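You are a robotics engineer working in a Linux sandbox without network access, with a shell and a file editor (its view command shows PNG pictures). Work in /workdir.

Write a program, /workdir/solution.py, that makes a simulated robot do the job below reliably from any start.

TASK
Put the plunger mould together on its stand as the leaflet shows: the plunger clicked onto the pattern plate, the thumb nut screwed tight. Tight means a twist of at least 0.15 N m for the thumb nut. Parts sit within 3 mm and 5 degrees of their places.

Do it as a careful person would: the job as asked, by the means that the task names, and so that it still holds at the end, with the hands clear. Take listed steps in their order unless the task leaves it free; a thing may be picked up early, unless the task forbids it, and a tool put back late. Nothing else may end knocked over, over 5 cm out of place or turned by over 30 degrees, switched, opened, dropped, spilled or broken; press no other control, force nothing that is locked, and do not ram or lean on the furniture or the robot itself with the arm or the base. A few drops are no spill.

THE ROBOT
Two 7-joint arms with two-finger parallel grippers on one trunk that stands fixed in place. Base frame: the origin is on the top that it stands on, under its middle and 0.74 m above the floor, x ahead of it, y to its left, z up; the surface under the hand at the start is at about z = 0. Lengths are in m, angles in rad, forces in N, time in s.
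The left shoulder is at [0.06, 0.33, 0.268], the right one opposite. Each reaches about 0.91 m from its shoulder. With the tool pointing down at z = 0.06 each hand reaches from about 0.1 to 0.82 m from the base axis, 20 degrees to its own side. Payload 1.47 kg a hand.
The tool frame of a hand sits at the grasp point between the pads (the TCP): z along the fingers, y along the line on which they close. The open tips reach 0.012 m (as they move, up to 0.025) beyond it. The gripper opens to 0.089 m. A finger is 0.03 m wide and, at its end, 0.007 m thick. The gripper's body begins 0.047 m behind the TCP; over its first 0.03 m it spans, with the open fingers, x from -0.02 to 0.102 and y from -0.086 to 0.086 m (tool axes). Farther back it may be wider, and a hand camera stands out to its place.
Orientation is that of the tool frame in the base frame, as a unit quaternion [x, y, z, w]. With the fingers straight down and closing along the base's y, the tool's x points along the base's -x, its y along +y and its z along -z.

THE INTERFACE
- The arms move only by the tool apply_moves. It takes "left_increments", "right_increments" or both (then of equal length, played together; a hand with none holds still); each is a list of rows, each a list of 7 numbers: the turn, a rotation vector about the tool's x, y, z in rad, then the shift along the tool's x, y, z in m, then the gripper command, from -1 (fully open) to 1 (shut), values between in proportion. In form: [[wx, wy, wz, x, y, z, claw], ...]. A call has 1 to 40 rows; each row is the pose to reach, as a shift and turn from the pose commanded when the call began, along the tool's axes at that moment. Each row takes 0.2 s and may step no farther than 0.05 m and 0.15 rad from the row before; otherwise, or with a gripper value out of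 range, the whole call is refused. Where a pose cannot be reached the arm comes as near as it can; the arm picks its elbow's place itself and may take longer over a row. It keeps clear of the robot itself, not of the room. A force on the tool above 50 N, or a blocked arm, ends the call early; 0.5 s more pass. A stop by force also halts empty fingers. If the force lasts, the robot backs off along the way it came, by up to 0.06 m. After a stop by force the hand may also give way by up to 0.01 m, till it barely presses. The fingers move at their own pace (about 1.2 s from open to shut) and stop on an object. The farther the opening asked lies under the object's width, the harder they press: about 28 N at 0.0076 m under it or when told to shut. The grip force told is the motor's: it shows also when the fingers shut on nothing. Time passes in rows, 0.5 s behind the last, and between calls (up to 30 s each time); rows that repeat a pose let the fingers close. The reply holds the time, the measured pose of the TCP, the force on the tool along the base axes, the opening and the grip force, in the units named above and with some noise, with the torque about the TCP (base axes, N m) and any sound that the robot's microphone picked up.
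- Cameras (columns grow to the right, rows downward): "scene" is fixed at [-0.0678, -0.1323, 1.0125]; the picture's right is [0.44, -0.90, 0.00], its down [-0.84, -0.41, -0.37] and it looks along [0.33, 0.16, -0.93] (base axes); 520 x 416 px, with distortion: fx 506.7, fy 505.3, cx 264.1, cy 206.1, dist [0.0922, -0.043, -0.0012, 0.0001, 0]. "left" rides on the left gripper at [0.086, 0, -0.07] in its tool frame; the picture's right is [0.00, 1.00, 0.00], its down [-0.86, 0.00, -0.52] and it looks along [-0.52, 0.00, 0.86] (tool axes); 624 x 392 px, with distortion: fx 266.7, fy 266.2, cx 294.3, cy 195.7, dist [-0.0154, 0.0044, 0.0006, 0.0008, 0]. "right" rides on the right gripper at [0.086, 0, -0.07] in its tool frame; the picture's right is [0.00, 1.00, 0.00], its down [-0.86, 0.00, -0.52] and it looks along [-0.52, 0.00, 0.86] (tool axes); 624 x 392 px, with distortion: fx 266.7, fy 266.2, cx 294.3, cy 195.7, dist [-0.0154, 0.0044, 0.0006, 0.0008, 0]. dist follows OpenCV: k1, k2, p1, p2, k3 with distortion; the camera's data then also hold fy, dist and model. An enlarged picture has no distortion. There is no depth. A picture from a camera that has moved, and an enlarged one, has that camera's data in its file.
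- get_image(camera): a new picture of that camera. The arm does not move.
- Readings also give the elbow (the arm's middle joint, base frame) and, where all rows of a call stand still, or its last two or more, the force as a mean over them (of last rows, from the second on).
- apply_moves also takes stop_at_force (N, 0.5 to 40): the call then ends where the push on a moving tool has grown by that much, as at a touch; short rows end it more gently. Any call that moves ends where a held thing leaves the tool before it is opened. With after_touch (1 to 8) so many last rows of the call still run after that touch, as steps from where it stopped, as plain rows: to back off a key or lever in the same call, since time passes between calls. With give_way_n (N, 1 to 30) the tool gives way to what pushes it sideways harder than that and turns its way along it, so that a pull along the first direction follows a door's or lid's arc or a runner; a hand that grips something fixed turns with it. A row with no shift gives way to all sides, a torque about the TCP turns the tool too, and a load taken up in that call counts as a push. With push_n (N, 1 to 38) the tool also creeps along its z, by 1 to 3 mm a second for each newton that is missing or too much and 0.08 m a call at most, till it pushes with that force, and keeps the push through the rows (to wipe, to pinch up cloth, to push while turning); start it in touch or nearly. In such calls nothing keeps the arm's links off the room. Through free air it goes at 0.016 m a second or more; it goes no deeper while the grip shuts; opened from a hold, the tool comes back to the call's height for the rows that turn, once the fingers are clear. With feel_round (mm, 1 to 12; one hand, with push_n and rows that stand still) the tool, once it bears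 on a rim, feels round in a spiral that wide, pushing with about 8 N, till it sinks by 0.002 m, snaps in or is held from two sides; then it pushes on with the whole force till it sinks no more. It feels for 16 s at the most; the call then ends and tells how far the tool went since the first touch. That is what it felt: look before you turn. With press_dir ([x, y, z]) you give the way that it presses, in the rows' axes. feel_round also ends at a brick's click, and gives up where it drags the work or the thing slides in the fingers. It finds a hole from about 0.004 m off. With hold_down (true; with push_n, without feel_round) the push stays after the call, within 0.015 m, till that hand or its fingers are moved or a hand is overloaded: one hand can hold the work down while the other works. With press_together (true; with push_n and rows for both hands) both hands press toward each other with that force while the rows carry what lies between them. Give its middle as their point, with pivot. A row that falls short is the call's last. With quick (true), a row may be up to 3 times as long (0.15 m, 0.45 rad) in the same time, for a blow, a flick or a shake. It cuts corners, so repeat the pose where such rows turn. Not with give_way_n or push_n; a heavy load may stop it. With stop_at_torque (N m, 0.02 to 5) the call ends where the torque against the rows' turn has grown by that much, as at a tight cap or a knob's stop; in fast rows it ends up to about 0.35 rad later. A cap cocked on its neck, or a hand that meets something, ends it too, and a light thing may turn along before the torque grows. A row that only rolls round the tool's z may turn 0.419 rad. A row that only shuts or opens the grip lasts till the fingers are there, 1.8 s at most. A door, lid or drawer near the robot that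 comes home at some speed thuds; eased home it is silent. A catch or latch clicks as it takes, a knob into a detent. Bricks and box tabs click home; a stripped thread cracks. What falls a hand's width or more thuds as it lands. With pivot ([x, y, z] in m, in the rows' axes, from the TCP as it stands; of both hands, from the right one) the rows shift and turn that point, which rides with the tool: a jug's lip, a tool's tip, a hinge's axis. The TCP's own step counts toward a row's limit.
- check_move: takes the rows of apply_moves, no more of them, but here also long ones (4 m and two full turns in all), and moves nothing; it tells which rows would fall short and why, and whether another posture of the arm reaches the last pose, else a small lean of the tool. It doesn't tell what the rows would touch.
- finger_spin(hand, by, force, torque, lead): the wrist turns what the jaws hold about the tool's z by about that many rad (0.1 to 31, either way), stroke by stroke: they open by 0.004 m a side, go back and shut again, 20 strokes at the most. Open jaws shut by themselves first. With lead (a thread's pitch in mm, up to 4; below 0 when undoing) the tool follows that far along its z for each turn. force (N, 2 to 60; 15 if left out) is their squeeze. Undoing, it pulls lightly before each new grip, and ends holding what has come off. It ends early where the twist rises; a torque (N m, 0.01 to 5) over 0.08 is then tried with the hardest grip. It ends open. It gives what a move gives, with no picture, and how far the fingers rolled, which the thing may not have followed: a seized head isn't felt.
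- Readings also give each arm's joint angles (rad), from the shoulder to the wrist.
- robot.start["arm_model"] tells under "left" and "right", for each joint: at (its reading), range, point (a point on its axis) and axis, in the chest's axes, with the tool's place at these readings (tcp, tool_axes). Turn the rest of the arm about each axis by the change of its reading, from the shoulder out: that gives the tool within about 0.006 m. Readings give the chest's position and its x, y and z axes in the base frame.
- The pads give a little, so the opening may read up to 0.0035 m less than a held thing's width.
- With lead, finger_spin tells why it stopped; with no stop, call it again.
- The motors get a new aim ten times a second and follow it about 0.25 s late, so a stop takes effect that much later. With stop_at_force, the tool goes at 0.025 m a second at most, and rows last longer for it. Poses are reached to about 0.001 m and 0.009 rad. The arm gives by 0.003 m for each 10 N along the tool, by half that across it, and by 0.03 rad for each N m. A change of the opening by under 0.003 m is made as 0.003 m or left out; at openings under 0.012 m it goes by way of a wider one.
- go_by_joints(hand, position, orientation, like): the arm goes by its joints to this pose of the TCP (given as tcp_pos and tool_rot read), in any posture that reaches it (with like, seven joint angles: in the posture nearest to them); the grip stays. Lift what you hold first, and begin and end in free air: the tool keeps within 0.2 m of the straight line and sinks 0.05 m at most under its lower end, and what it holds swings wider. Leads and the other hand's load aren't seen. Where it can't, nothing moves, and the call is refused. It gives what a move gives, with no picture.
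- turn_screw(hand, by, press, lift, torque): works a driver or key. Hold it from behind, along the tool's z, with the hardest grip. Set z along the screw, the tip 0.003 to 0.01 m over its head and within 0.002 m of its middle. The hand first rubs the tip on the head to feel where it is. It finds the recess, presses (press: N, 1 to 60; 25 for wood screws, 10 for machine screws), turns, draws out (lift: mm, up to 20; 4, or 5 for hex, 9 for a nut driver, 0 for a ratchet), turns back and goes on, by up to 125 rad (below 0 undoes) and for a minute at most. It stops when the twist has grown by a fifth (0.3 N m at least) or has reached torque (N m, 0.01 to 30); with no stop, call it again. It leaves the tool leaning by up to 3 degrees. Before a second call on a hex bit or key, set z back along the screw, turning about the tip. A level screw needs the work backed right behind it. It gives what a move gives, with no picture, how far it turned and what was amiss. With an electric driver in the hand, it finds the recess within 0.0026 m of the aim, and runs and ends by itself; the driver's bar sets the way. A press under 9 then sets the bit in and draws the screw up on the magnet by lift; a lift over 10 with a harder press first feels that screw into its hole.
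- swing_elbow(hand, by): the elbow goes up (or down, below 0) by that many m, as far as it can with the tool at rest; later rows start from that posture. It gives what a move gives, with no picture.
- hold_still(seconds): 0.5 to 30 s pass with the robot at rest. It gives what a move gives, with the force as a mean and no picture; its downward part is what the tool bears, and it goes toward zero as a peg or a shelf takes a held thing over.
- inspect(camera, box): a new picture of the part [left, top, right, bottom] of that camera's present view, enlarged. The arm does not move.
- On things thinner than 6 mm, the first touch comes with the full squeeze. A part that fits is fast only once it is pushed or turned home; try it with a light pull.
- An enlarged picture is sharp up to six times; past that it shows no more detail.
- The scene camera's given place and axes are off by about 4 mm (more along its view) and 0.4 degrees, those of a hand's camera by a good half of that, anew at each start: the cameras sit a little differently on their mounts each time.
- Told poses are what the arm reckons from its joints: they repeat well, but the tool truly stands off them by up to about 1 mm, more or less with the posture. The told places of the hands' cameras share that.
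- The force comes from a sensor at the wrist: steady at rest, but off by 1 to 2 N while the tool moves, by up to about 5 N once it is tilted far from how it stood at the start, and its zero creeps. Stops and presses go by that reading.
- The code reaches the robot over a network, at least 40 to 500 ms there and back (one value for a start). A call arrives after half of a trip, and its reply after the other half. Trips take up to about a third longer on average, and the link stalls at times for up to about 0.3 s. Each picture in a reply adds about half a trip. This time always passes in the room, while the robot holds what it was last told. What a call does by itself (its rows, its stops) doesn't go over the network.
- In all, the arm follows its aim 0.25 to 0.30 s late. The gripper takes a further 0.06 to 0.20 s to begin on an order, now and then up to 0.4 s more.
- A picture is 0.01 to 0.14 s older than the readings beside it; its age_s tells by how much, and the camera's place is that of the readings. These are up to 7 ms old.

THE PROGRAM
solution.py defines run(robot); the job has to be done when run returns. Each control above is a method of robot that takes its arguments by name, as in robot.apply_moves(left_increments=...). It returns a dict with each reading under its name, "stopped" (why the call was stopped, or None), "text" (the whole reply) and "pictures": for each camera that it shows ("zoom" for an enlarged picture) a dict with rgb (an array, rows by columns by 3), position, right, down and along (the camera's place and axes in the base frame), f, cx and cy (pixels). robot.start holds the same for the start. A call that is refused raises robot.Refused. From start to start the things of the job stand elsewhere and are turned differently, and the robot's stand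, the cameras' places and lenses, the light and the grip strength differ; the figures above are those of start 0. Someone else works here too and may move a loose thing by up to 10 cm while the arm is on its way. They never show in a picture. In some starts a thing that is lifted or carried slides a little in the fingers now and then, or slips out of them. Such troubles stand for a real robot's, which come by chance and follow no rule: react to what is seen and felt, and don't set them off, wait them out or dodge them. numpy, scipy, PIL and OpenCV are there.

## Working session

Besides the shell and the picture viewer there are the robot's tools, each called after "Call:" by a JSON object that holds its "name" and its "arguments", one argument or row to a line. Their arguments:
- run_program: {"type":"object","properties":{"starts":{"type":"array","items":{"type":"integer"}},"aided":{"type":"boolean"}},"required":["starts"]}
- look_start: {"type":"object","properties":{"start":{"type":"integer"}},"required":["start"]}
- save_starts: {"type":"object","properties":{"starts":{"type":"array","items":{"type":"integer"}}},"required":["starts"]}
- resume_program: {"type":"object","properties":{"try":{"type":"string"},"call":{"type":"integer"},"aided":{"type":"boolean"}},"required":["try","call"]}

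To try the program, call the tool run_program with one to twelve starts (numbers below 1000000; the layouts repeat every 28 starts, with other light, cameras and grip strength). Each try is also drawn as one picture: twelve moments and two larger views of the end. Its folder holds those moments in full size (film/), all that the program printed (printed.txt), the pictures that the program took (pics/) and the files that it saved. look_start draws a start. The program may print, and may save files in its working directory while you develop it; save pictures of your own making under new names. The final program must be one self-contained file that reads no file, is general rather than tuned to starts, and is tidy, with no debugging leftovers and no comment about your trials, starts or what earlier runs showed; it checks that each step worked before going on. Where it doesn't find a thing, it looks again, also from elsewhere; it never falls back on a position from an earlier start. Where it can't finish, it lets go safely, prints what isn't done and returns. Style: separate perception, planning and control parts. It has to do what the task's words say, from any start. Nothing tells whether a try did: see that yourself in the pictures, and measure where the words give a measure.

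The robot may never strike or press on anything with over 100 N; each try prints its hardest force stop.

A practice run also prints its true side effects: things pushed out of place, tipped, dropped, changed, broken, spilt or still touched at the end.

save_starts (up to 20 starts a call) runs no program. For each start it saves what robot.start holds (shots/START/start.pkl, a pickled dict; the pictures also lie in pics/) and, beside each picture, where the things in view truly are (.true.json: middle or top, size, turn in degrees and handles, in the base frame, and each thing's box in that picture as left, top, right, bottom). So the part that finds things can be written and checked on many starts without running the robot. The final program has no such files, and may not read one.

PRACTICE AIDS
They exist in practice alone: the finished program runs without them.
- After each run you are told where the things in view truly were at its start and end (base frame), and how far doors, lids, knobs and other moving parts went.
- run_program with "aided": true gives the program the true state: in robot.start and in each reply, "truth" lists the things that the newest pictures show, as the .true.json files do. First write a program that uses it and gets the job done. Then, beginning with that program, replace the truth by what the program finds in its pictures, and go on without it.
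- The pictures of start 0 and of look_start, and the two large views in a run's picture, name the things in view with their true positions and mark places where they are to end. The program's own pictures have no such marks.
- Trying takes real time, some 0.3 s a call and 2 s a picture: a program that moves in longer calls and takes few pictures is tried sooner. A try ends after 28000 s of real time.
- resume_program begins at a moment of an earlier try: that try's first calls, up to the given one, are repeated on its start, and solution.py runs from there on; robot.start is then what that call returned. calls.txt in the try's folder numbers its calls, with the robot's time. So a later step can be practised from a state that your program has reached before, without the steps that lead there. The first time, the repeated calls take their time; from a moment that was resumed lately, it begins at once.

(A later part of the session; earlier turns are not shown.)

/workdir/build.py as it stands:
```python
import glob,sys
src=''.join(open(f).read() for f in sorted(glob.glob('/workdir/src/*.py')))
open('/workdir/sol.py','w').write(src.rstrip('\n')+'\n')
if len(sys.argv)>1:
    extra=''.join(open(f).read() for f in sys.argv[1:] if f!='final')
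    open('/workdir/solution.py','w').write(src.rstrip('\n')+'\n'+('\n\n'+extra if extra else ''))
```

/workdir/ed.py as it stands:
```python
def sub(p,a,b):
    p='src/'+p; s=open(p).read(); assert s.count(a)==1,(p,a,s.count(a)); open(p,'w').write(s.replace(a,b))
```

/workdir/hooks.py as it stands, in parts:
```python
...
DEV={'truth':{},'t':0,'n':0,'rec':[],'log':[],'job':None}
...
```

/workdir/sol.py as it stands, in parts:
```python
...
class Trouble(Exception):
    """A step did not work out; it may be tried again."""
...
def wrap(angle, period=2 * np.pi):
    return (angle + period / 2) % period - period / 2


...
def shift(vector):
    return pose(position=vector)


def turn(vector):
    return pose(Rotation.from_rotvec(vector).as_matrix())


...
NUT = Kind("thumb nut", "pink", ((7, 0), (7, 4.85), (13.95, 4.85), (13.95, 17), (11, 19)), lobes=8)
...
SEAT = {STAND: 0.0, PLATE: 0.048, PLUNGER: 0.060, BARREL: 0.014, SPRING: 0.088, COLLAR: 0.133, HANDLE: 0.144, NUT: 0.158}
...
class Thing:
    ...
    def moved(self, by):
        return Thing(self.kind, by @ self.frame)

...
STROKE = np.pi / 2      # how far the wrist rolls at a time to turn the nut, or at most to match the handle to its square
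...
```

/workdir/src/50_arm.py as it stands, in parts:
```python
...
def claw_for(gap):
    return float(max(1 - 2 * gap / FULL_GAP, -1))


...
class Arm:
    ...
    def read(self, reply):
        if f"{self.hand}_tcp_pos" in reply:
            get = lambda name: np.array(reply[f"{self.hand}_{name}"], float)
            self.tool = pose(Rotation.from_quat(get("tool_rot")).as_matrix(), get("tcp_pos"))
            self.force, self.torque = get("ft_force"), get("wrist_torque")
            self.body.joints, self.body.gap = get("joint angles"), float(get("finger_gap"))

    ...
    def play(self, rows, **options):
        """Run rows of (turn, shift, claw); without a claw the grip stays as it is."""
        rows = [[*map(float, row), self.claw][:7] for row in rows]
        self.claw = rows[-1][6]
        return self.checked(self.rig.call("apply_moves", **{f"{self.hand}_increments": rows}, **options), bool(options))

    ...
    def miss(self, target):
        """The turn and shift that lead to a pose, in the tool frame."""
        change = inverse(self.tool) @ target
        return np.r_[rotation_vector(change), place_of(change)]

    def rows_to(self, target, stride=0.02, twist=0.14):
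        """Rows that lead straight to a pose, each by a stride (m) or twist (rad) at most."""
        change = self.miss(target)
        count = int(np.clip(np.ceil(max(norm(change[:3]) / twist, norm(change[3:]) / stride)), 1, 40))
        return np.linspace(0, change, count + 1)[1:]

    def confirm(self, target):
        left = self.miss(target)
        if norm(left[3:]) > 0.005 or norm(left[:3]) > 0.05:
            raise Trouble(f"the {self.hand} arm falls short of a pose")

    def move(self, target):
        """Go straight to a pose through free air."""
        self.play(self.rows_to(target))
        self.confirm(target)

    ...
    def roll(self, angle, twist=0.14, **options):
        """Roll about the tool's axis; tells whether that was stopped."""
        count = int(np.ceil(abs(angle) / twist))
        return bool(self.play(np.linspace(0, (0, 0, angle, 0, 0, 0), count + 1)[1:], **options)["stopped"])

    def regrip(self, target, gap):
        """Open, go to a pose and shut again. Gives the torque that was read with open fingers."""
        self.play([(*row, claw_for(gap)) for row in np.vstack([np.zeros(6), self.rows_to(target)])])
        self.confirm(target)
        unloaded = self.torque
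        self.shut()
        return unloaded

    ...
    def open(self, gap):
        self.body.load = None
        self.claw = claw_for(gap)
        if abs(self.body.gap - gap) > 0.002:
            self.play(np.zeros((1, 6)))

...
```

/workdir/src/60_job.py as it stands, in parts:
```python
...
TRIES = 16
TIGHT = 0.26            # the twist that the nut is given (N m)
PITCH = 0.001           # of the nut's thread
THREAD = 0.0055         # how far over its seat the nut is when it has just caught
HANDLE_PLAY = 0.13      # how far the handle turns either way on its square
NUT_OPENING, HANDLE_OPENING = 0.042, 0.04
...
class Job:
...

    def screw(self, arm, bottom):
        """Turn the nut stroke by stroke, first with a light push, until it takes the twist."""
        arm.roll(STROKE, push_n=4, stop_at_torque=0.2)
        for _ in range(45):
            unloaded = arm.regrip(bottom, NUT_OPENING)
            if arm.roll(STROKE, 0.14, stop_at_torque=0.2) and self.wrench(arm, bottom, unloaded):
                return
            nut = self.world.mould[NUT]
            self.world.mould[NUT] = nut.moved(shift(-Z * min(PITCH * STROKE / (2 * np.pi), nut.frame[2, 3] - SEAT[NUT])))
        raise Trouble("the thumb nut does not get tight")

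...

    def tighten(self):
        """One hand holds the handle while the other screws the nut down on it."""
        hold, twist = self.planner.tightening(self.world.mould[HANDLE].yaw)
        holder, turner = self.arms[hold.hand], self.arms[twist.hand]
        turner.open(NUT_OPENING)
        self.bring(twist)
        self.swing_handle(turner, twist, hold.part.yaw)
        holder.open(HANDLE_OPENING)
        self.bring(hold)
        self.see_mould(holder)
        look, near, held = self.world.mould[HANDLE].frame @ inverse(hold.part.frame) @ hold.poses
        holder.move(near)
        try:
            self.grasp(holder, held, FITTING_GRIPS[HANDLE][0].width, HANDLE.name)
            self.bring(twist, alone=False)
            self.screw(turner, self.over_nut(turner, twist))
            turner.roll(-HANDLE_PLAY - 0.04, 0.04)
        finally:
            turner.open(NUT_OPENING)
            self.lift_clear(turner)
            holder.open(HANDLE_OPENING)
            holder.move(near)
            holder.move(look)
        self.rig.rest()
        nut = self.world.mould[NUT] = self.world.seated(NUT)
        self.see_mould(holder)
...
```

```bash
cd /workdir && python - <<'EOF'
from ed import sub
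s=open('src/60_job.py').read()
old=s[s.index('    def screw(self, arm, bottom):'):s.index('    def tighten(self):')]
new='''    def run_down(self, arm, bottom):
        """Turn the nut until it is snug, with a push that keeps the plunger from turning along. Gives the strokes."""
        for stroke in range(1, 40):
            stopped = arm.roll(STROKE + arm.miss(bottom)[2], push_n=5, stop_at_torque=0.2)
            twist = arm.torque[2] - arm.regrip(bottom, NUT_OPENING)[2]
            if stopped or twist > SNUG:
                return stroke
            nut = self.world.mould[NUT]
            self.world.mould[NUT] = nut.moved(shift(-Z * min(PITCH * STROKE / (2 * np.pi), nut.frame[2, 3] - SEAT[NUT])))
        raise Trouble("the thumb nut does not get snug")

    @staticmethod
    def square_up(arm, bottom):
        """Undo the snug nut until the plunger turns with it, and set the plunger in the middle of the handle's play."""
        for _ in range(4):
            arm.regrip(bottom @ turn(Z * STROKE), NUT_OPENING)
            arm.roll(-STROKE)
        arm.roll(HANDLE_PLAY)

    @staticmethod
    def wrench(arm, bottom):
        """Turn the snug nut on in small steps until it takes a twist well over the one asked, twice running."""
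        for enough in TIGHT + np.array([0.13, 0.13, 0.11, 0.09, 0.07, 0.05]):
            unloaded, twists = arm.regrip(bottom, NUT_OPENING)[2], [0.0]
            while abs(arm.miss(bottom)[2]) < STROKE and len(twists) < 30:
                arm.roll(0.06)
                twists.append(arm.torque[2] - unloaded)
                if min(twists[-2:]) > enough:
                    return
        raise Trouble("the thumb nut does not get tight")

    def screw(self, arm, bottom):
        """Screw the nut tight, with the handle true on its square."""
        self.run_down(arm, bottom)
        for _ in range(3):
            self.square_up(arm, bottom)
            if self.run_down(arm, bottom) <= 6:
                break
        self.wrench(arm, bottom)

'''
sub('60_job.py',old,new)
sub('60_job.py',"            turner.roll(-HANDLE_PLAY - 0.04, 0.04)\n","")
sub('60_job.py',"TIGHT = 0.26            # the twist that the nut is given (N m)\n","SNUG, TIGHT = 0.09, 0.15        # twists of the nut (N m)\n")
sub('60_job.py',"HANDLE_PLAY = 0.13 ","HANDLE_PLAY = 0.1  ")
sub('50_arm.py','''        self.play([(*row, claw_for(gap)) for row in np.vstack([np.zeros(6), self.rows_to(target)])])
        self.confirm(target)
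''','''        self.open(gap)
        self.play(self.rows_to(target, twist=0.14))
        self.confirm(target)
''')
sub('50_arm.py','''        self.play(self.rows_to(target, twist=0.14))
        self.confirm(target)
''','''        self.move(target)
''')
EOF
python build.py hooks.py; cat >> hooks.py <<'EOF'
_tg=Job.tighten
def tighten(self):
    _tg(self); T=DEV['truth']
    if all(k in T for k in('plunger','cross handle','thumb nut')): print('FINAL yaw',wrap(T['plunger']['yaw']-T['cross handle']['yaw'],90),'nut z',T['thumb nut']['foot_top_z'][0],'last T',[l.split('T [')[1].split(']')[0].split()[-1] for l in DEV['log'] if ' apply 1 ' in l and float(l.split(' g ')[1].split()[0])<30][-5:])
Job.tighten=tighten
EOF
python build.py hooks.py
```

```text
(no output)
```

Call:
{"name": "run_program", "arguments": {
  "starts": [3,21,2,18],
  "aided": true
}}

```text
start 3: the program ran to its end; ended at 1852 s after 1355 calls; force stops 0; side effects: none; picture: runs/035_start3/film.png
truly, at the start (base frame, m): mould stand middle [0.095, 0.065, 0.026], turned -49.0 degrees; pattern plate middle [0.465, 0.365, 0.01], turned 132.0 degrees; mould barrel middle [0.399, 0.276, 0.037], turned -113.0 degrees; coil spring middle [0.267, 0.164, 0.008], turned -62.0 degrees; spring collar middle [0.483, 0.232, 0.005], turned 24.0 degrees; cross handle middle [0.317, 0.231, 0.007], turned -57.0 degrees; plunger middle [0.278, 0.38, 0.014], turned -80.0 degrees; thumb nut middle [0.157, 0.328, 0.01], turned -155.0 degrees; leaflet middle [0.553, 0.088, 0.133], turned -131.0 degrees; peg block middle [0.212, 0.155, 0.014], turned -155.0 degrees
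truly, at the end (base frame, m): mould stand middle [0.095, 0.066, 0.026], turned -50.0 degrees; mould barrel middle [0.094, 0.067, 0.051], turned 35.0 degrees; coil spring middle [0.094, 0.067, 0.111], turned -152.0 degrees; spring collar middle [0.094, 0.067, 0.138], turned -47.0 degrees; cross handle middle [0.095, 0.066, 0.151], turned 14.0 degrees; plunger middle [0.094, 0.067, 0.115], turned -84.0 degrees; thumb nut middle [0.094, 0.067, 0.167], turned 64.0 degrees; leaflet middle [0.553, 0.088, 0.133], turned -131.0 degrees
A step went wrong: no hand can take the spring.
A step went wrong: no hand can take the spring.
A step went wrong: the thumb nut does not get tight.
A step went wrong: the thumb nut does not get tight.
A step went wrong: the thumb nut does not get tight.
FINAL yaw -8.0 nut z 0.158 last T ['23.', '40.', '3.', '37.', '35.']
The mould is put together and the thumb nut is tight.
calls 1355 t 1851.6 cpu 115

start 21: the program ran to its end; ended at 1146 s after 715 calls; force stops 0; side effects: none; picture: runs/035_start21/film.png
truly, at the start (base frame, m): mould stand middle [0.216, 0.36, 0.026], turned 90.0 degrees; pattern plate middle [0.228, 0.456, 0.01], turned 173.0 degrees; mould barrel middle [0.04, 0.227, 0.037], turned 175.0 degrees; coil spring middle [0.315, 0.351, 0.023], turned 157.0 degrees; spring collar middle [0.058, -0.082, 0.005], turned 16.0 degrees; cross handle middle [0.256, -0.052, 0.007], turned 20.0 degrees; plunger middle [0.068, 0.549, 0.014], turned 147.0 degrees; thumb nut middle [0.257, 0.259, 0.01], turned 45.0 degrees; leaflet middle [0.511, 0.235, 0.133], turned -89.0 degrees; peg block middle [0.23, 0.09, 0.014], turned -90.0 degrees; sealed corn starch tub middle [0.55, -0.25, 0.064],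 turned -90.0 degrees
truly, at the end (base frame, m): mould stand middle [0.258, 0.36, 0.026], turned 90.0 degrees; mould barrel middle [0.258, 0.361, 0.051], turned -158.0 degrees; coil spring middle [0.258, 0.361, 0.111], turned -130.0 degrees; spring collar middle [0.258, 0.361, 0.138], turned 75.0 degrees; cross handle middle [0.258, 0.361, 0.151], turned -95.0 degrees; thumb nut middle [0.258, 0.36, 0.167], turned 53.0 degrees; leaflet middle [0.511, 0.235, 0.133], turned -89.0 degrees; peg block middle [0.23, 0.09, 0.014], turned -90.0 degrees; sealed corn starch tub middle [0.55, -0.25, 0.064], turned -90.0 degrees
A step went wrong: the thumb nut does not get tight.
FINAL yaw -5.0 nut z 0.158 last T ['4.', '22.', '22.', '42.', '43.']
The mould is put together and the thumb nut is tight.
calls 715 t 1146.4 cpu 115

start 2: the program ran to its end; ended at 2801 s after 1748 calls; force stops 0; side effects: none; picture: runs/035_start2/film.png
truly, at the start (base frame, m): mould stand middle [0.219, 0.075, 0.026], turned 52.0 degrees; pattern plate middle [0.162, 0.304, 0.01], turned -93.0 degrees; mould barrel middle [0.15, 0.207, 0.037], turned -61.0 degrees; coil spring middle [0.194, -0.106, 0.023], turned 95.0 degrees; spring collar middle [0.23, -0.149, 0.005], turned -8.0 degrees; cross handle middle [0.252, -0.263, 0.007], turned -102.0 degrees; plunger middle [0.285, 0.259, 0.014], turned -157.0 degrees; thumb nut middle [0.352, -0.033, 0.01], turned -2.0 degrees; leaflet middle [0.551, -0.066, 0.133], turned -71.0 degrees; peg block middle [0.28, -0.06, 0.014], turned -90.0 degrees
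truly, at the end (base frame, m): mould stand middle [0.218, 0.075, 0.026], turned 51.0 degrees; mould barrel middle [0.217, 0.075, 0.051], turned 40.0 degrees; coil spring middle [0.218, 0.076, 0.111], turned 106.0 degrees; spring collar middle [0.217, 0.075, 0.138], turned 34.0 degrees; cross handle middle [0.217, 0.074, 0.151], turned 124.0 degrees; thumb nut middle [0.217, 0.075, 0.167], turned 119.0 degrees; leaflet middle [0.551, -0.066, 0.133], turned -71.0 degrees; peg block middle [0.28, -0.06, 0.014], turned -90.0 degrees
A step went wrong: the pattern plate slipped out of the fingers.
A step went wrong: the pattern plate does not go on.
A step went wrong: the pattern plate does not go on.
A step went wrong: the pattern plate does not go on.
A step went wrong: the pattern plate does not go on.
A step went wrong: the pattern plate slipped out of the fingers.
A step went wrong: the pattern plate does not go on.
A step went wrong: the pattern plate slipped out of the fingers.
A step went wrong: the thumb nut does not get tight.
A step went wrong: the thumb nut does not get tight.
A step went wrong: the thumb nut does not get tight.
FINAL yaw -7.0 nut z 0.158 last T ['17.', '17.', '18.', '20.', '21.']
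The mould is put together and the thumb nut is tight.
calls 1748 t 2801.0 cpu 150

start 18: the program ran to its end; ended at 1121 s after 577 calls; force stops 0; side effects: none; picture: runs/035_start18/film.png
truly, at the start (base frame, m): mould stand middle [0.215, 0.056, 0.026], turned -174.0 degrees; pattern plate middle [0.042, 0.184, 0.01], turned -75.0 degrees; mould barrel middle [0.096, -0.068, 0.037], turned 60.0 degrees; coil spring middle [0.227, -0.091, 0.023], turned 58.0 degrees; spring collar middle [0.115, -0.172, 0.005], turned -25.0 degrees; cross handle middle [0.331, -0.327, 0.007], turned -114.0 degrees; plunger middle [0.321, -0.061, 0.014], turned -66.0 degrees; thumb nut middle [0.165, -0.329, 0.01], turned 53.0 degrees; leaflet middle [0.526, -0.155, 0.133], turned -80.0 degrees; peg block middle [0.23, -0.21, 0.014], turned -90.0 degrees; sealed corn starch tub middle [0.55, -0.55, 0.064], turned -90.0 degrees
truly, at the end (base frame, m): mould stand middle [0.215, 0.056, 0.026], turned -174.0 degrees; mould barrel middle [0.216, 0.057, 0.051], turned 58.0 degrees; coil spring middle [0.216, 0.057, 0.111], turned -3.0 degrees; spring collar middle [0.216, 0.058, 0.138], turned 0.0 degrees; cross handle middle [0.216, 0.057, 0.151], turned 33.0 degrees; thumb nut middle [0.216, 0.057, 0.167], turned 56.0 degrees; leaflet middle [0.526, -0.155, 0.133], turned -80.0 degrees; peg block middle [0.23, -0.21, 0.014], turned -90.0 degrees; sealed corn starch tub middle [0.55, -0.55, 0.064], turned -90.0 degrees
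A step went wrong: the fingers missed the pattern plate.
A step went wrong: the right arm falls short of a pose.
FINAL yaw -7.0 nut z 0.158 last T ['20.', '20.', '19.', '36.', '41.']
The mould is put together and the thumb nut is tight.
calls 577 t 1121.0 cpu 85
```

```bash
cd /workdir; ls; wc -l src/*; cat src/60_job.py
```

```text
build.py
calib.py
col.py
dev.py
ed.py
exp.py
h2.py
hooks.py
lg.sh
lib0.py
meas.py
mont.py
o1.txt
o2.txt
ov.py
pics
probe.py
rec.py
runs
shape.py
shots
sol.py
solution.py
src
start0
sv
t_bias.py
t_dbg.py
t_f2.py
t_fing.py
t_fit.py
t_kin.py
t_ov.py
t_ov2.py
t_plan.py
t_pos.py
t_probe.py
t_spr.py
t_spr2.py
t_spring.py
t_st.py
t_sv.py
t_why.py
t_why2.py
t_x.py
top.py
v
worlds.pkl
x_bare.py
    95 src/00_head.py
   134 src/10_things.py
   331 src/20_see.py
   144 src/25_fit.py
    72 src/27_measure.py
   140 src/30_kin.py
   139 src/35_plan.py
   472 src/40_sites.py
   176 src/50_arm.py
   520 src/60_job.py
  2223 total


# =============================================================================
# The job
# =============================================================================

TRIES = 16
SNUG, TIGHT = 0.09, 0.15        # twists of the nut (N m)
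PITCH = 0.001           # of the nut's thread
THREAD = 0.0055         # how far over its seat the nut is when it has just caught
HANDLE_PLAY = 0.1       # how far the handle turns either way on its square
NUT_OPENING, HANDLE_OPENING = 0.042, 0.04
# How far over its seat a part may be when the hand has lowered it.
HOME = {PLATE: 0.002, PLUNGER: 0.0055, BARREL: 0.003, SPRING: 0.012, COLLAR: 0.003, HANDLE: 0.003, NUT: 0.0105}
# How far over its seat a part may seem in a picture without hanging on something.
SEEMS_HOME = {PLATE: 0.0035, PLUNGER: np.inf, BARREL: 0.01, SPRING: np.inf, COLLAR: 0.007, HANDLE: 0.008, NUT: np.inf}


class Job:
    def __init__(self, robot):
        self.rig = Rig(robot)
        self.arms = self.rig.arms
        self.world = self.planner = self.site = None
        self.lookouts = {}
        self.stand_settled = self.clicked = self.tight = False

    # ---- Looking round ----

    def sweep(self, arm):
        """Four pictures all round, by rolling the wrist: (picture, the tool's pose, the robot's balls) each."""
        joints, shots = arm.body.joints, []
        for roll in np.copysign(1, joints[6]) * (np.clip(abs(joints[6]), 1.8, 2.9) - np.arange(4) * np.pi / 2):
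            arm.follow([arm.body.joints, np.r_[joints[:6], roll]])
            shots.append((arm.picture(), arm.tool, self.rig.robot_balls()))
        return shots

    @staticmethod
    def views_of(arm, shots):
        return [View(Picture(data, tool @ arm.mount), arm.balance, balls) for data, tool, balls in shots]

    def first_look(self):
        """Look round from over the places where the hands start, and learn the cameras and the table."""
        views = []
        for arm in self.arms.values():
            arm.open(FULL_GAP)
            arm.rise(max(0.36 - arm.tool[2, 3], 0))
            self.lookouts[arm.hand] = arm.body.joints
        for arm in self.arms.values():
            shots = self.sweep(arm)
            arm.mount = camera_mount([data for data, _, _ in shots], arm.body.gap)
            arm.balance = white_balance([Picture(data, tool @ arm.mount) for data, tool, _ in shots])
            views += self.views_of(arm, shots)
        self.world = World(find_table(views), {}, {})
        self.planner = Planner({hand: arm.body for hand, arm in self.arms.items()}, self.world)
        self.take_stock(views)
        if not self.world.mould or any(kind not in self.world.loose for kind in PARTS):
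            self.look_round(elsewhere=True)

    def go_up(self, elsewhere=False):
        """Take the hands to where they first looked round from, or to other high places."""
        for hand in sorted(HANDS, key=lambda hand: -self.arms[hand].tool[2, 3]):
            goals = itertools.chain([] if elsewhere else [self.lookouts[hand]], itertools.islice(self.planner.lookouts(hand), 4))
            if any(self.travel(hand, goal) for goal in goals):
                self.arms[hand].open(FULL_GAP)

    def look_round(self, elsewhere):
        self.go_up(elsewhere)
        self.take_stock([view for hand, arm in self.arms.items() if self.planner.can_roll(hand, arm.body.joints)
                         for view in self.views_of(arm, self.sweep(arm))])

    def take_stock(self, views):
        """Note where the views show the things. What they do not show is taken to be where it was."""
        world = self.world
        known = world.mould.get(STAND)
        riders = [part.moved(inverse(known.frame)) for kind, part in world.mould.items() if kind is not STAND]
        world.loose = find_things(views, world.table, {**world.loose, **world.mould}, riders)
        stand = world.loose.pop(STAND, None)
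        if stand and not known:
            world.mould[STAND] = stand
        elif stand and norm(stand.middle - known.middle) > 0.006:
            world.shift_mould(stand.middle - known.middle)

    # ---- Getting about ----

    def travel(self, hand, goal):
        """Take an arm to a posture; tells whether there was a way."""
        if np.allclose(self.arms[hand].body.joints, goal, atol=0.01):
            return True
        path = self.planner.path(hand, goal)
        try:
            if path is not None:
                self.arms[hand].follow(path)
        except Refusal:
            return False
        return path is not None

    def make_way(self, *sites):
        """Take the idle arm out of the way of the other's sites; tells whether that could be done."""
        idle = other(sites[0].hand)
        return any(self.travel(idle, goal) for goal in self.planner.retreats(idle, np.vstack([site.postures for site in sites])))

    def bring(self, site, alone=True):
        """Take a hand to where it looks at a site."""
        self.site = site
        if (alone and not self.make_way(site)) or not self.travel(site.hand, site.postures[0]):
            raise Trouble(f"the {site.hand} arm finds no way to the {site.part.kind.name}")
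        self.rig.rest()

    def lift_clear(self, arm):
        for _ in range(8):
            if not self.planner.is_clear(arm.hand):
                arm.rise(0.03)

    # ---- Looking closely ----

    def blockers(self, arm, *without):
        """All that may hide something from an arm's camera."""
        return [thing for thing in self.world.things() if thing.kind not in without] + arm.fingers() + ([arm.held] if arm.body.load else [])

    def see_loose(self, arm, part):
        """Measure and note where a loose part is."""
        picture, blockers = arm.close_up(corners_of(part), 0.014), self.blockers(arm, part.kind)
        del self.world.loose[part.kind]
        seen = (measure_hanging if self.world.is_over_mould(part) else measure_resting)(picture, part, blockers)
        if not seen or not has_colour(picture, arm.balance, seen):
            raise Trouble(f"the {part.kind.name} is not where it was")
        self.world.loose[part.kind] = seen
        return seen

    def see_load(self, arm):
        """Measure how the load sits in the fingers; tells whether that is still about as it was taken."""
        held = arm.held
        if held.kind is SPRING:     # its turns look all alike, and it has room to spare on the rod
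            return True
        picture = arm.close_up(corners_of(held), 0.01)
        seen = measure_held(picture, held, arm.tool, arm.body.gap, self.world.things())
        if seen:
            arm.body.load = seen.moved(inverse(arm.tool))
        return seen and angle_between(axis_of(seen.frame), axis_of(held.frame)) < (0.05 if held.kind is NUT else 0.2)

    def see_mould(self, arm):
        """Measure where the stand is, and how far the parts stand aside on it."""
        world = self.world
        picture = arm.close_up(np.concatenate([corners_of(part) for part in world.mould.values()]), 0.012)
        rounds = [kind for kind in world.mould if kind not in (SPRING, HANDLE, NUT)]

        def aside(kinds, reach):
            return measure_mould(picture, [world.mould[kind] for kind in kinds], self.blockers(arm, *kinds), reach)

        whole = aside(rounds, 0.012)
        if whole is None:
            raise Trouble("the mould is not where it was")
        world.shift_mould(whole)
        if rounds[1:]:
            stand, parts = aside(rounds[:1], 0.002), aside(rounds[1:], 0.002)
            if stand is not None and parts is not None:
                world.shift_mould(stand)
                world.shift_mould(parts - stand, but=STAND)
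        if rounds[-1] is PLATE and arm.body.load and not has_colour(picture, arm.balance, world.mould[PLATE]):
            del world.mould[PLATE]
            raise Trouble("the pattern plate is no longer on the stand")

    def see_top(self, arm):
        """Measure more finely where the plunger's tip is, or the nut on it. Gives the picture."""
        world = self.world
        part = world.mould.get(NUT) or world.mould[PLUNGER]
        picture = arm.close_up(np.array([world.top(), world.top() - 0.03 * Z]), 0.016)
        aside = measure_mould(picture, [part], self.blockers(arm, part.kind), 0.002)
        if aside is not None:
            world.shift_mould(aside, but=STAND)
        elif part.kind is NUT and not has_colour(picture, arm.balance, part):
            del world.mould[NUT]
            raise Trouble("the thumb nut is no longer on the plunger")
        return picture

    def see_square(self, arm, picture, yaw):
        """A yaw of the handle that matches the square under the plunger's tip, up to a stroke on from the given one."""
        shank = Thing(SHANK, self.world.seated(HANDLE, yaw - STROKE / 2).frame)
        return (measure_yaw(picture, shank, self.blockers(arm), np.pi / 2) or shank).yaw

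    def see_handle(self, arm, yaw):
        """The handle as it is turned on the mould; of its two yaws, that nearer to the given one."""
        handle = self.world.seated(HANDLE, yaw)
        picture = arm.close_up(circle(HANDLE.radius, 0, 12) + handle.top, 0.008)
        seen = measure_yaw(picture, handle, self.blockers(arm, HANDLE), np.pi)
        if not seen:
            raise Trouble("the handle is not to be seen on the mould")
        return self.world.seated(HANDLE, seen.yaw)

    def see_seated(self, arm, part, felt_home):
        """Look whether a part sits on the mould, and note it there; or as loose if it hangs too high."""
        world, kind = self.world, part.kind
        rise = 0.015 if felt_home else np.clip(world.top()[2] - SEAT[kind], 0.006, 0.065)
        world.mould.pop(kind, None)
        picture = arm.close_up(np.r_[corners_of(part), corners_of(part) + rise * Z], 0.012)
        seen = measure_height(picture, part, self.blockers(arm), rise, any_yaw=not felt_home)
        if not (seen or felt_home) or not has_colour(picture, arm.balance, seen or part):
            raise Trouble(f"the {kind.name} is not in sight")
        if seen and (seen.frame[2, 3] - SEAT[kind] > SEEMS_HOME[kind] or (kind is PLUNGER and not self.clicked)):
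            world.loose[kind] = seen
        else:
            world.mould[kind] = Thing(kind, shift(place_of(part.frame)) @ turn(Z * (seen or part).yaw))

    def look_on_mould(self, kind):
        """Look whether a part that is not on the table has got onto the mould."""
        grip, site = self.planner.viewpoint(kind)
        arm = self.arms[site.hand]
        arm.open(grip.opening)
        self.bring(site)
        self.see_mould(arm)
        self.see_seated(arm, self.let_go_at(kind), felt_home=False)

    def let_go_at(self, kind, yaw=0.0):
        """A part where the hand leaves it on the mould."""
        return self.world.seated(kind, yaw).moved(shift(Z * THREAD * (kind is NUT)))

    # ---- Moving a part ----

    def grasp(self, arm, tool, width, name):
        """Come up to a thing that is between the open fingers at a pose, and shut on it."""
        if arm.feel(tool, stride=0.004):
            raise Trouble(f"the fingers met something at the {name}")
        arm.shut()
        if abs(arm.body.gap - width) > 0.003:
            raise Trouble(f"the fingers missed the {name}")

    def take(self, site, grip):
        arm, world = self.arms[site.hand], self.world
        arm.open(grip.opening)
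        self.bring(site)
        part = self.see_loose(arm, site.part)
        look, hover, bottom = line_to_part(part, placing(grip.load(site.part), part, site.poses[-1]), world.lift(part))
        arm.move(hover)
        self.grasp(arm, bottom, grip.width, part.kind.name)
        load = world.loose.pop(part.kind).moved(inverse(arm.tool))
        arm.body.load, arm.grip = load.moved(shift(-Y * load.middle[1])), grip
        arm.move(hover)
        arm.move(look)

    def put_down(self, site):
        arm = self.arms[site.hand]
        self.bring(site)
        self.see_load(arm)
        look, hover, bottom = line_to_part(site.part, placing(arm.body.load, site.part, site.poses[-1]), self.world.lift(site.part))
        arm.move(hover)
        unloaded = arm.force
        if not arm.feel(shift(Z * 0.005) @ bottom):
            arm.feel(shift(Z * -0.004) @ bottom, 2.0, 0.001)
        arm.ease(unloaded)
        arm.open(arm.grip.opening)
        self.world.loose[site.part.kind] = site.part
        arm.move(hover)
        arm.move(look)

    def put_on(self, site):
        arm, kind, world = self.arms[site.hand], site.part.kind, self.world
        yaw = site.part.yaw
        self.bring(site)
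        if not self.see_load(arm):
            raise Trouble(f"the {kind.name} has slid in the fingers")
        self.see_mould(arm)
        if PLUNGER in world.mould:
            picture = self.see_top(arm)
            yaw = self.see_square(arm, picture, yaw) if kind is HANDLE else yaw
        goal = world.seated(kind, yaw)
        _, hover, bottom = line_to_seat(goal, placing(arm.body.load, goal, site.poses[-1]), world.top(), arm.grip.opening)
        arm.move(hover)
        arm.feel(shift(Z * (world.top()[2] + 0.004 - SEAT[kind])) @ bottom, stride=0.005)
        unloaded = arm.force
        self.rig.sounds.clear()
        self.lower(arm, bottom, unloaded)
        if kind is PLUNGER:
            self.click(arm)
        world.mould[kind], arm.body.load = self.let_go_at(kind, arm.held.yaw), None
        if kind is NUT:
            arm.press(6)
            arm.roll(STROKE, push_n=6)
        arm.ease(unloaded)
        if kind is PLUNGER:
            self.centre(arm, place_of(bottom))
        arm.open(arm.grip.opening)
        arm.rise(hover[2, 3] - arm.tool[2, 3])
        self.rig.rest()
        self.see_seated(arm, world.mould[kind], felt_home=True)

    def lower(self, arm, bottom, unloaded):
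        """Lower the load onto the mould until it is home, feeling round wherever it hangs."""
        kind = arm.body.load.kind

        def to_go():
            return arm.held.frame[2, 3] - SEAT[kind]

        for attempt in range(6):
            arm.feel(shift(Z * -0.002) @ bottom, 3.0, 0.002)
            if attempt and to_go() > HOME[kind]:
                self.see_load(arm)
            if to_go() < HOME[kind]:
                return
            if kind is HANDLE and to_go() < 0.0155:
                arm.press(5)
                arm.roll(STROKE if attempt % 2 else -STROKE, 0.1, push_n=5)
            else:
                arm.press(8, feel_round=4)
            arm.ease(unloaded)
            bottom = shift(-Z * to_go()) @ arm.tool
        raise Trouble(f"the {kind.name} does not go on")

    def click(self, arm):
        """Press the plunger onto the plate until it is heard to take."""
        for force, options in ((25, {}), (33, {}), (28, {"feel_round": 3})):
            arm.press(force, **options)
            if any("snap" in sound or "click" in sound for sound in self.rig.sounds):
                self.clicked = True
                return
        raise Trouble("the plunger does not click onto the plate")

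    def centre(self, arm, aimed):
        """With the plunger in the fingers, taken there by aiming at a point, set the plate in the stand's middle."""
        aside = self.world.off_centre()
        if norm(aside) > 0.0007:
            middle = shift((aimed - aside - place_of(arm.tool)) * (1, 1, 0)) @ arm.tool
            arm.move(shift(Z * 0.002) @ middle)
            arm.feel(middle, 2.0, 0.001)
            self.world.shift_mould(-aside, but=STAND)

    def fit(self, kind):
        """Put a part on the mould, by way of the table if need be."""
        if kind not in self.world.loose:
            self.look_on_mould(kind)
        for _ in range(7):
            if kind in self.world.mould:
                return
            transfer = self.planner.transfer(self.world.loose[kind])
            self.make_way(transfer.pick, transfer.drop)
            self.take(transfer.pick, transfer.grip)
            (self.put_on if transfer.final else self.put_down)(transfer.drop)
        raise Trouble(f"the {kind.name} does not get onto the mould")

    def settle_stand(self):
        """If the hands cannot work well where the stand is, set it a little aside."""
        found = self.planner.stand_shift()
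        if found:
            grip, site, by = found
            arm = self.arms[site.hand]
            arm.open(grip.opening)
            self.bring(site)
            self.see_mould(arm)
            _, hover, bottom = shift(self.world.top() - site.part.top) @ site.poses
            arm.move(hover)
            self.grasp(arm, bottom, grip.width, STAND.name)
            self.stand_settled = True
            if not arm.feel(shift(Z * 0.005) @ bottom, 15.0, 0.001):
                arm.feel(shift(by + Z * 0.005) @ bottom, 8.0)
            moved = (place_of(arm.tool) - place_of(bottom)) * (1, 1, 0)
            arm.move(shift(moved) @ bottom)
            self.world.shift_mould(moved)
            arm.open(grip.opening)
            arm.move(shift(moved) @ hover)
        self.stand_settled = True

    # ---- Screwing the nut tight ----

    def over_nut(self, arm, site):
        """From where it looks, bring the open hand down round the nut. Gives the tool's pose there."""
        self.see_top(arm)
        bottom = shift((self.world.top() - site.part.top) * (1, 1, 0) + 0.001 * Z) @ site.poses[-1]
        arm.move(shift(Z * 0.03) @ bottom)
        self.grasp(arm, bottom, FITTING_GRIPS[NUT][0].width, NUT.name)
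        return bottom

    def swing_handle(self, arm, site, yaw):
        """Turn the nut, which takes the plunger and handle along, until the handle has a yaw."""
        for _ in range(5):
            self.see_mould(arm)
            handle = self.world.mould[HANDLE] = self.see_handle(arm, yaw)
            if abs(wrap(handle.yaw - yaw)) < 0.12:
                return
            to_go = (handle.yaw - yaw) % np.pi
            bottom, strokes = self.over_nut(arm, site), int(np.ceil(to_go / STROKE))
            for _ in range(strokes):
                arm.regrip(bottom, NUT_OPENING)
                arm.roll(to_go / strokes)
            arm.open(NUT_OPENING)
            arm.rise(0.03)
            arm.move(site.poses[0])
            self.rig.rest()
        raise Trouble("the handle does not turn to where it can be held")

    def run_down(self, arm, bottom):
        """Turn the nut until it is snug, with a push that keeps the plunger from turning along. Gives the strokes."""
        for stroke in range(1, 40):
            stopped = arm.roll(STROKE + arm.miss(bottom)[2], push_n=5, stop_at_torque=0.2)
            twist = arm.torque[2] - arm.regrip(bottom, NUT_OPENING)[2]
            if stopped or twist > SNUG:
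                return stroke
            nut = self.world.mould[NUT]
            self.world.mould[NUT] = nut.moved(shift(-Z * min(PITCH * STROKE / (2 * np.pi), nut.frame[2, 3] - SEAT[NUT])))
        raise Trouble("the thumb nut does not get snug")

    @staticmethod
    def square_up(arm, bottom):
        """Undo the snug nut until the plunger turns with it, and set the plunger in the middle of the handle's play."""
        for _ in range(4):
            arm.regrip(bottom @ turn(Z * STROKE), NUT_OPENING)
            arm.roll(-STROKE)
        arm.roll(HANDLE_PLAY)

    @staticmethod
    def wrench(arm, bottom):
        """Turn the snug nut on in small steps until it takes a twist well over the one asked, twice running."""
        for enough in TIGHT + np.array([0.13, 0.13, 0.11, 0.09, 0.07, 0.05]):
            unloaded, twists = arm.regrip(bottom, NUT_OPENING)[2], [0.0]
            while abs(arm.miss(bottom)[2]) < STROKE and len(twists) < 30:
                arm.roll(0.06)
                twists.append(arm.torque[2] - unloaded)
                if min(twists[-2:]) > enough:
                    return
        raise Trouble("the thumb nut does not get tight")

    def screw(self, arm, bottom):
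        """Screw the nut tight, with the handle true on its square."""
        self.run_down(arm, bottom)
        for _ in range(3):
            self.square_up(arm, bottom)
            if self.run_down(arm, bottom) <= 6:
                break
        self.wrench(arm, bottom)

    def tighten(self):
        """One hand holds the handle while the other screws the nut down on it."""
        hold, twist = self.planner.tightening(self.world.mould[HANDLE].yaw)
        holder, turner = self.arms[hold.hand], self.arms[twist.hand]
        turner.open(NUT_OPENING)
        self.bring(twist)
        self.swing_handle(turner, twist, hold.part.yaw)
        holder.open(HANDLE_OPENING)
        self.bring(hold)
        self.see_mould(holder)
        look, near, held = self.world.mould[HANDLE].frame @ inverse(hold.part.frame) @ hold.poses
        holder.move(near)
        try:
            self.grasp(holder, held, FITTING_GRIPS[HANDLE][0].width, HANDLE.name)
            self.bring(twist, alone=False)
            self.screw(turner, self.over_nut(turner, twist))
        finally:
            turner.open(NUT_OPENING)
            self.lift_clear(turner)
            holder.open(HANDLE_OPENING)
            holder.move(near)
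            holder.move(look)
        self.rig.rest()
        nut = self.world.mould[NUT] = self.world.seated(NUT)
        self.see_mould(holder)
        seen = measure_height(holder.close_up(corners_of(nut), 0.015), nut, self.blockers(holder, NUT), 0.009)
        if seen and seen.frame[2, 3] - SEAT[NUT] > 0.004:
            raise Trouble("the thumb nut binds before it is home")
        self.tight = True

    # ---- The whole job ----

    def carry_on(self):
        """Do all that is left of the job."""
        if not self.world:
            self.first_look()
        if not self.world.mould:
            raise Trouble("the stand is not in sight")
        if not self.stand_settled:
            self.settle_stand()
        for kind in PARTS:
            if kind not in self.world.mould:
                self.fit(kind)
        self.tighten()

    def free_hands(self):
        """Let go of what is not a load, lift the hands clear, the higher one first, and put loads down."""
        for arm in sorted(self.arms.values(), key=lambda arm: -arm.tool[2, 3]):
            if arm.claw == SHUT and not arm.body.load:
                arm.open(min(arm.body.gap + 0.016, FULL_GAP))
            self.lift_clear(arm)
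        for hand, arm in self.arms.items():
            if arm.body.load:
                self.put_down(self.planner.aside(hand, arm.grip))

    def recover(self, elsewhere):
        """After a step went wrong: shun its site, free the hands and see anew where things are."""
        if self.site:
            self.planner.failed.append(self.site)
            self.site = None
        if self.world:
            self.free_hands()
            self.look_round(elsewhere)

    def leave(self):
        """End with empty hands, high over the table."""
        if self.world:
            self.free_hands()
            self.go_up()

    def undone(self):
        fitted = self.world.mould if self.world else {}
        return [f"the {kind.name} is not on the mould" for kind in PARTS if kind not in fitted] + ["the thumb nut is not tight"] * (not self.tight)


def run(robot):
    job = Job(robot)
    for attempt in range(TRIES):
        try:
            if attempt:
                job.recover(elsewhere=attempt % 2 == 0)
            job.carry_on()
            break
        except Trouble as trouble:
            print(f"A step went wrong: {trouble}.")
    for _ in range(3):
        try:
            job.leave()
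            break
        except Trouble as trouble:
            print(f"While leaving: {trouble}.")
    print("Not done: " + "; ".join(job.undone()) + "." if job.undone() else "The mould is put together and the thumb nut is tight.")
```

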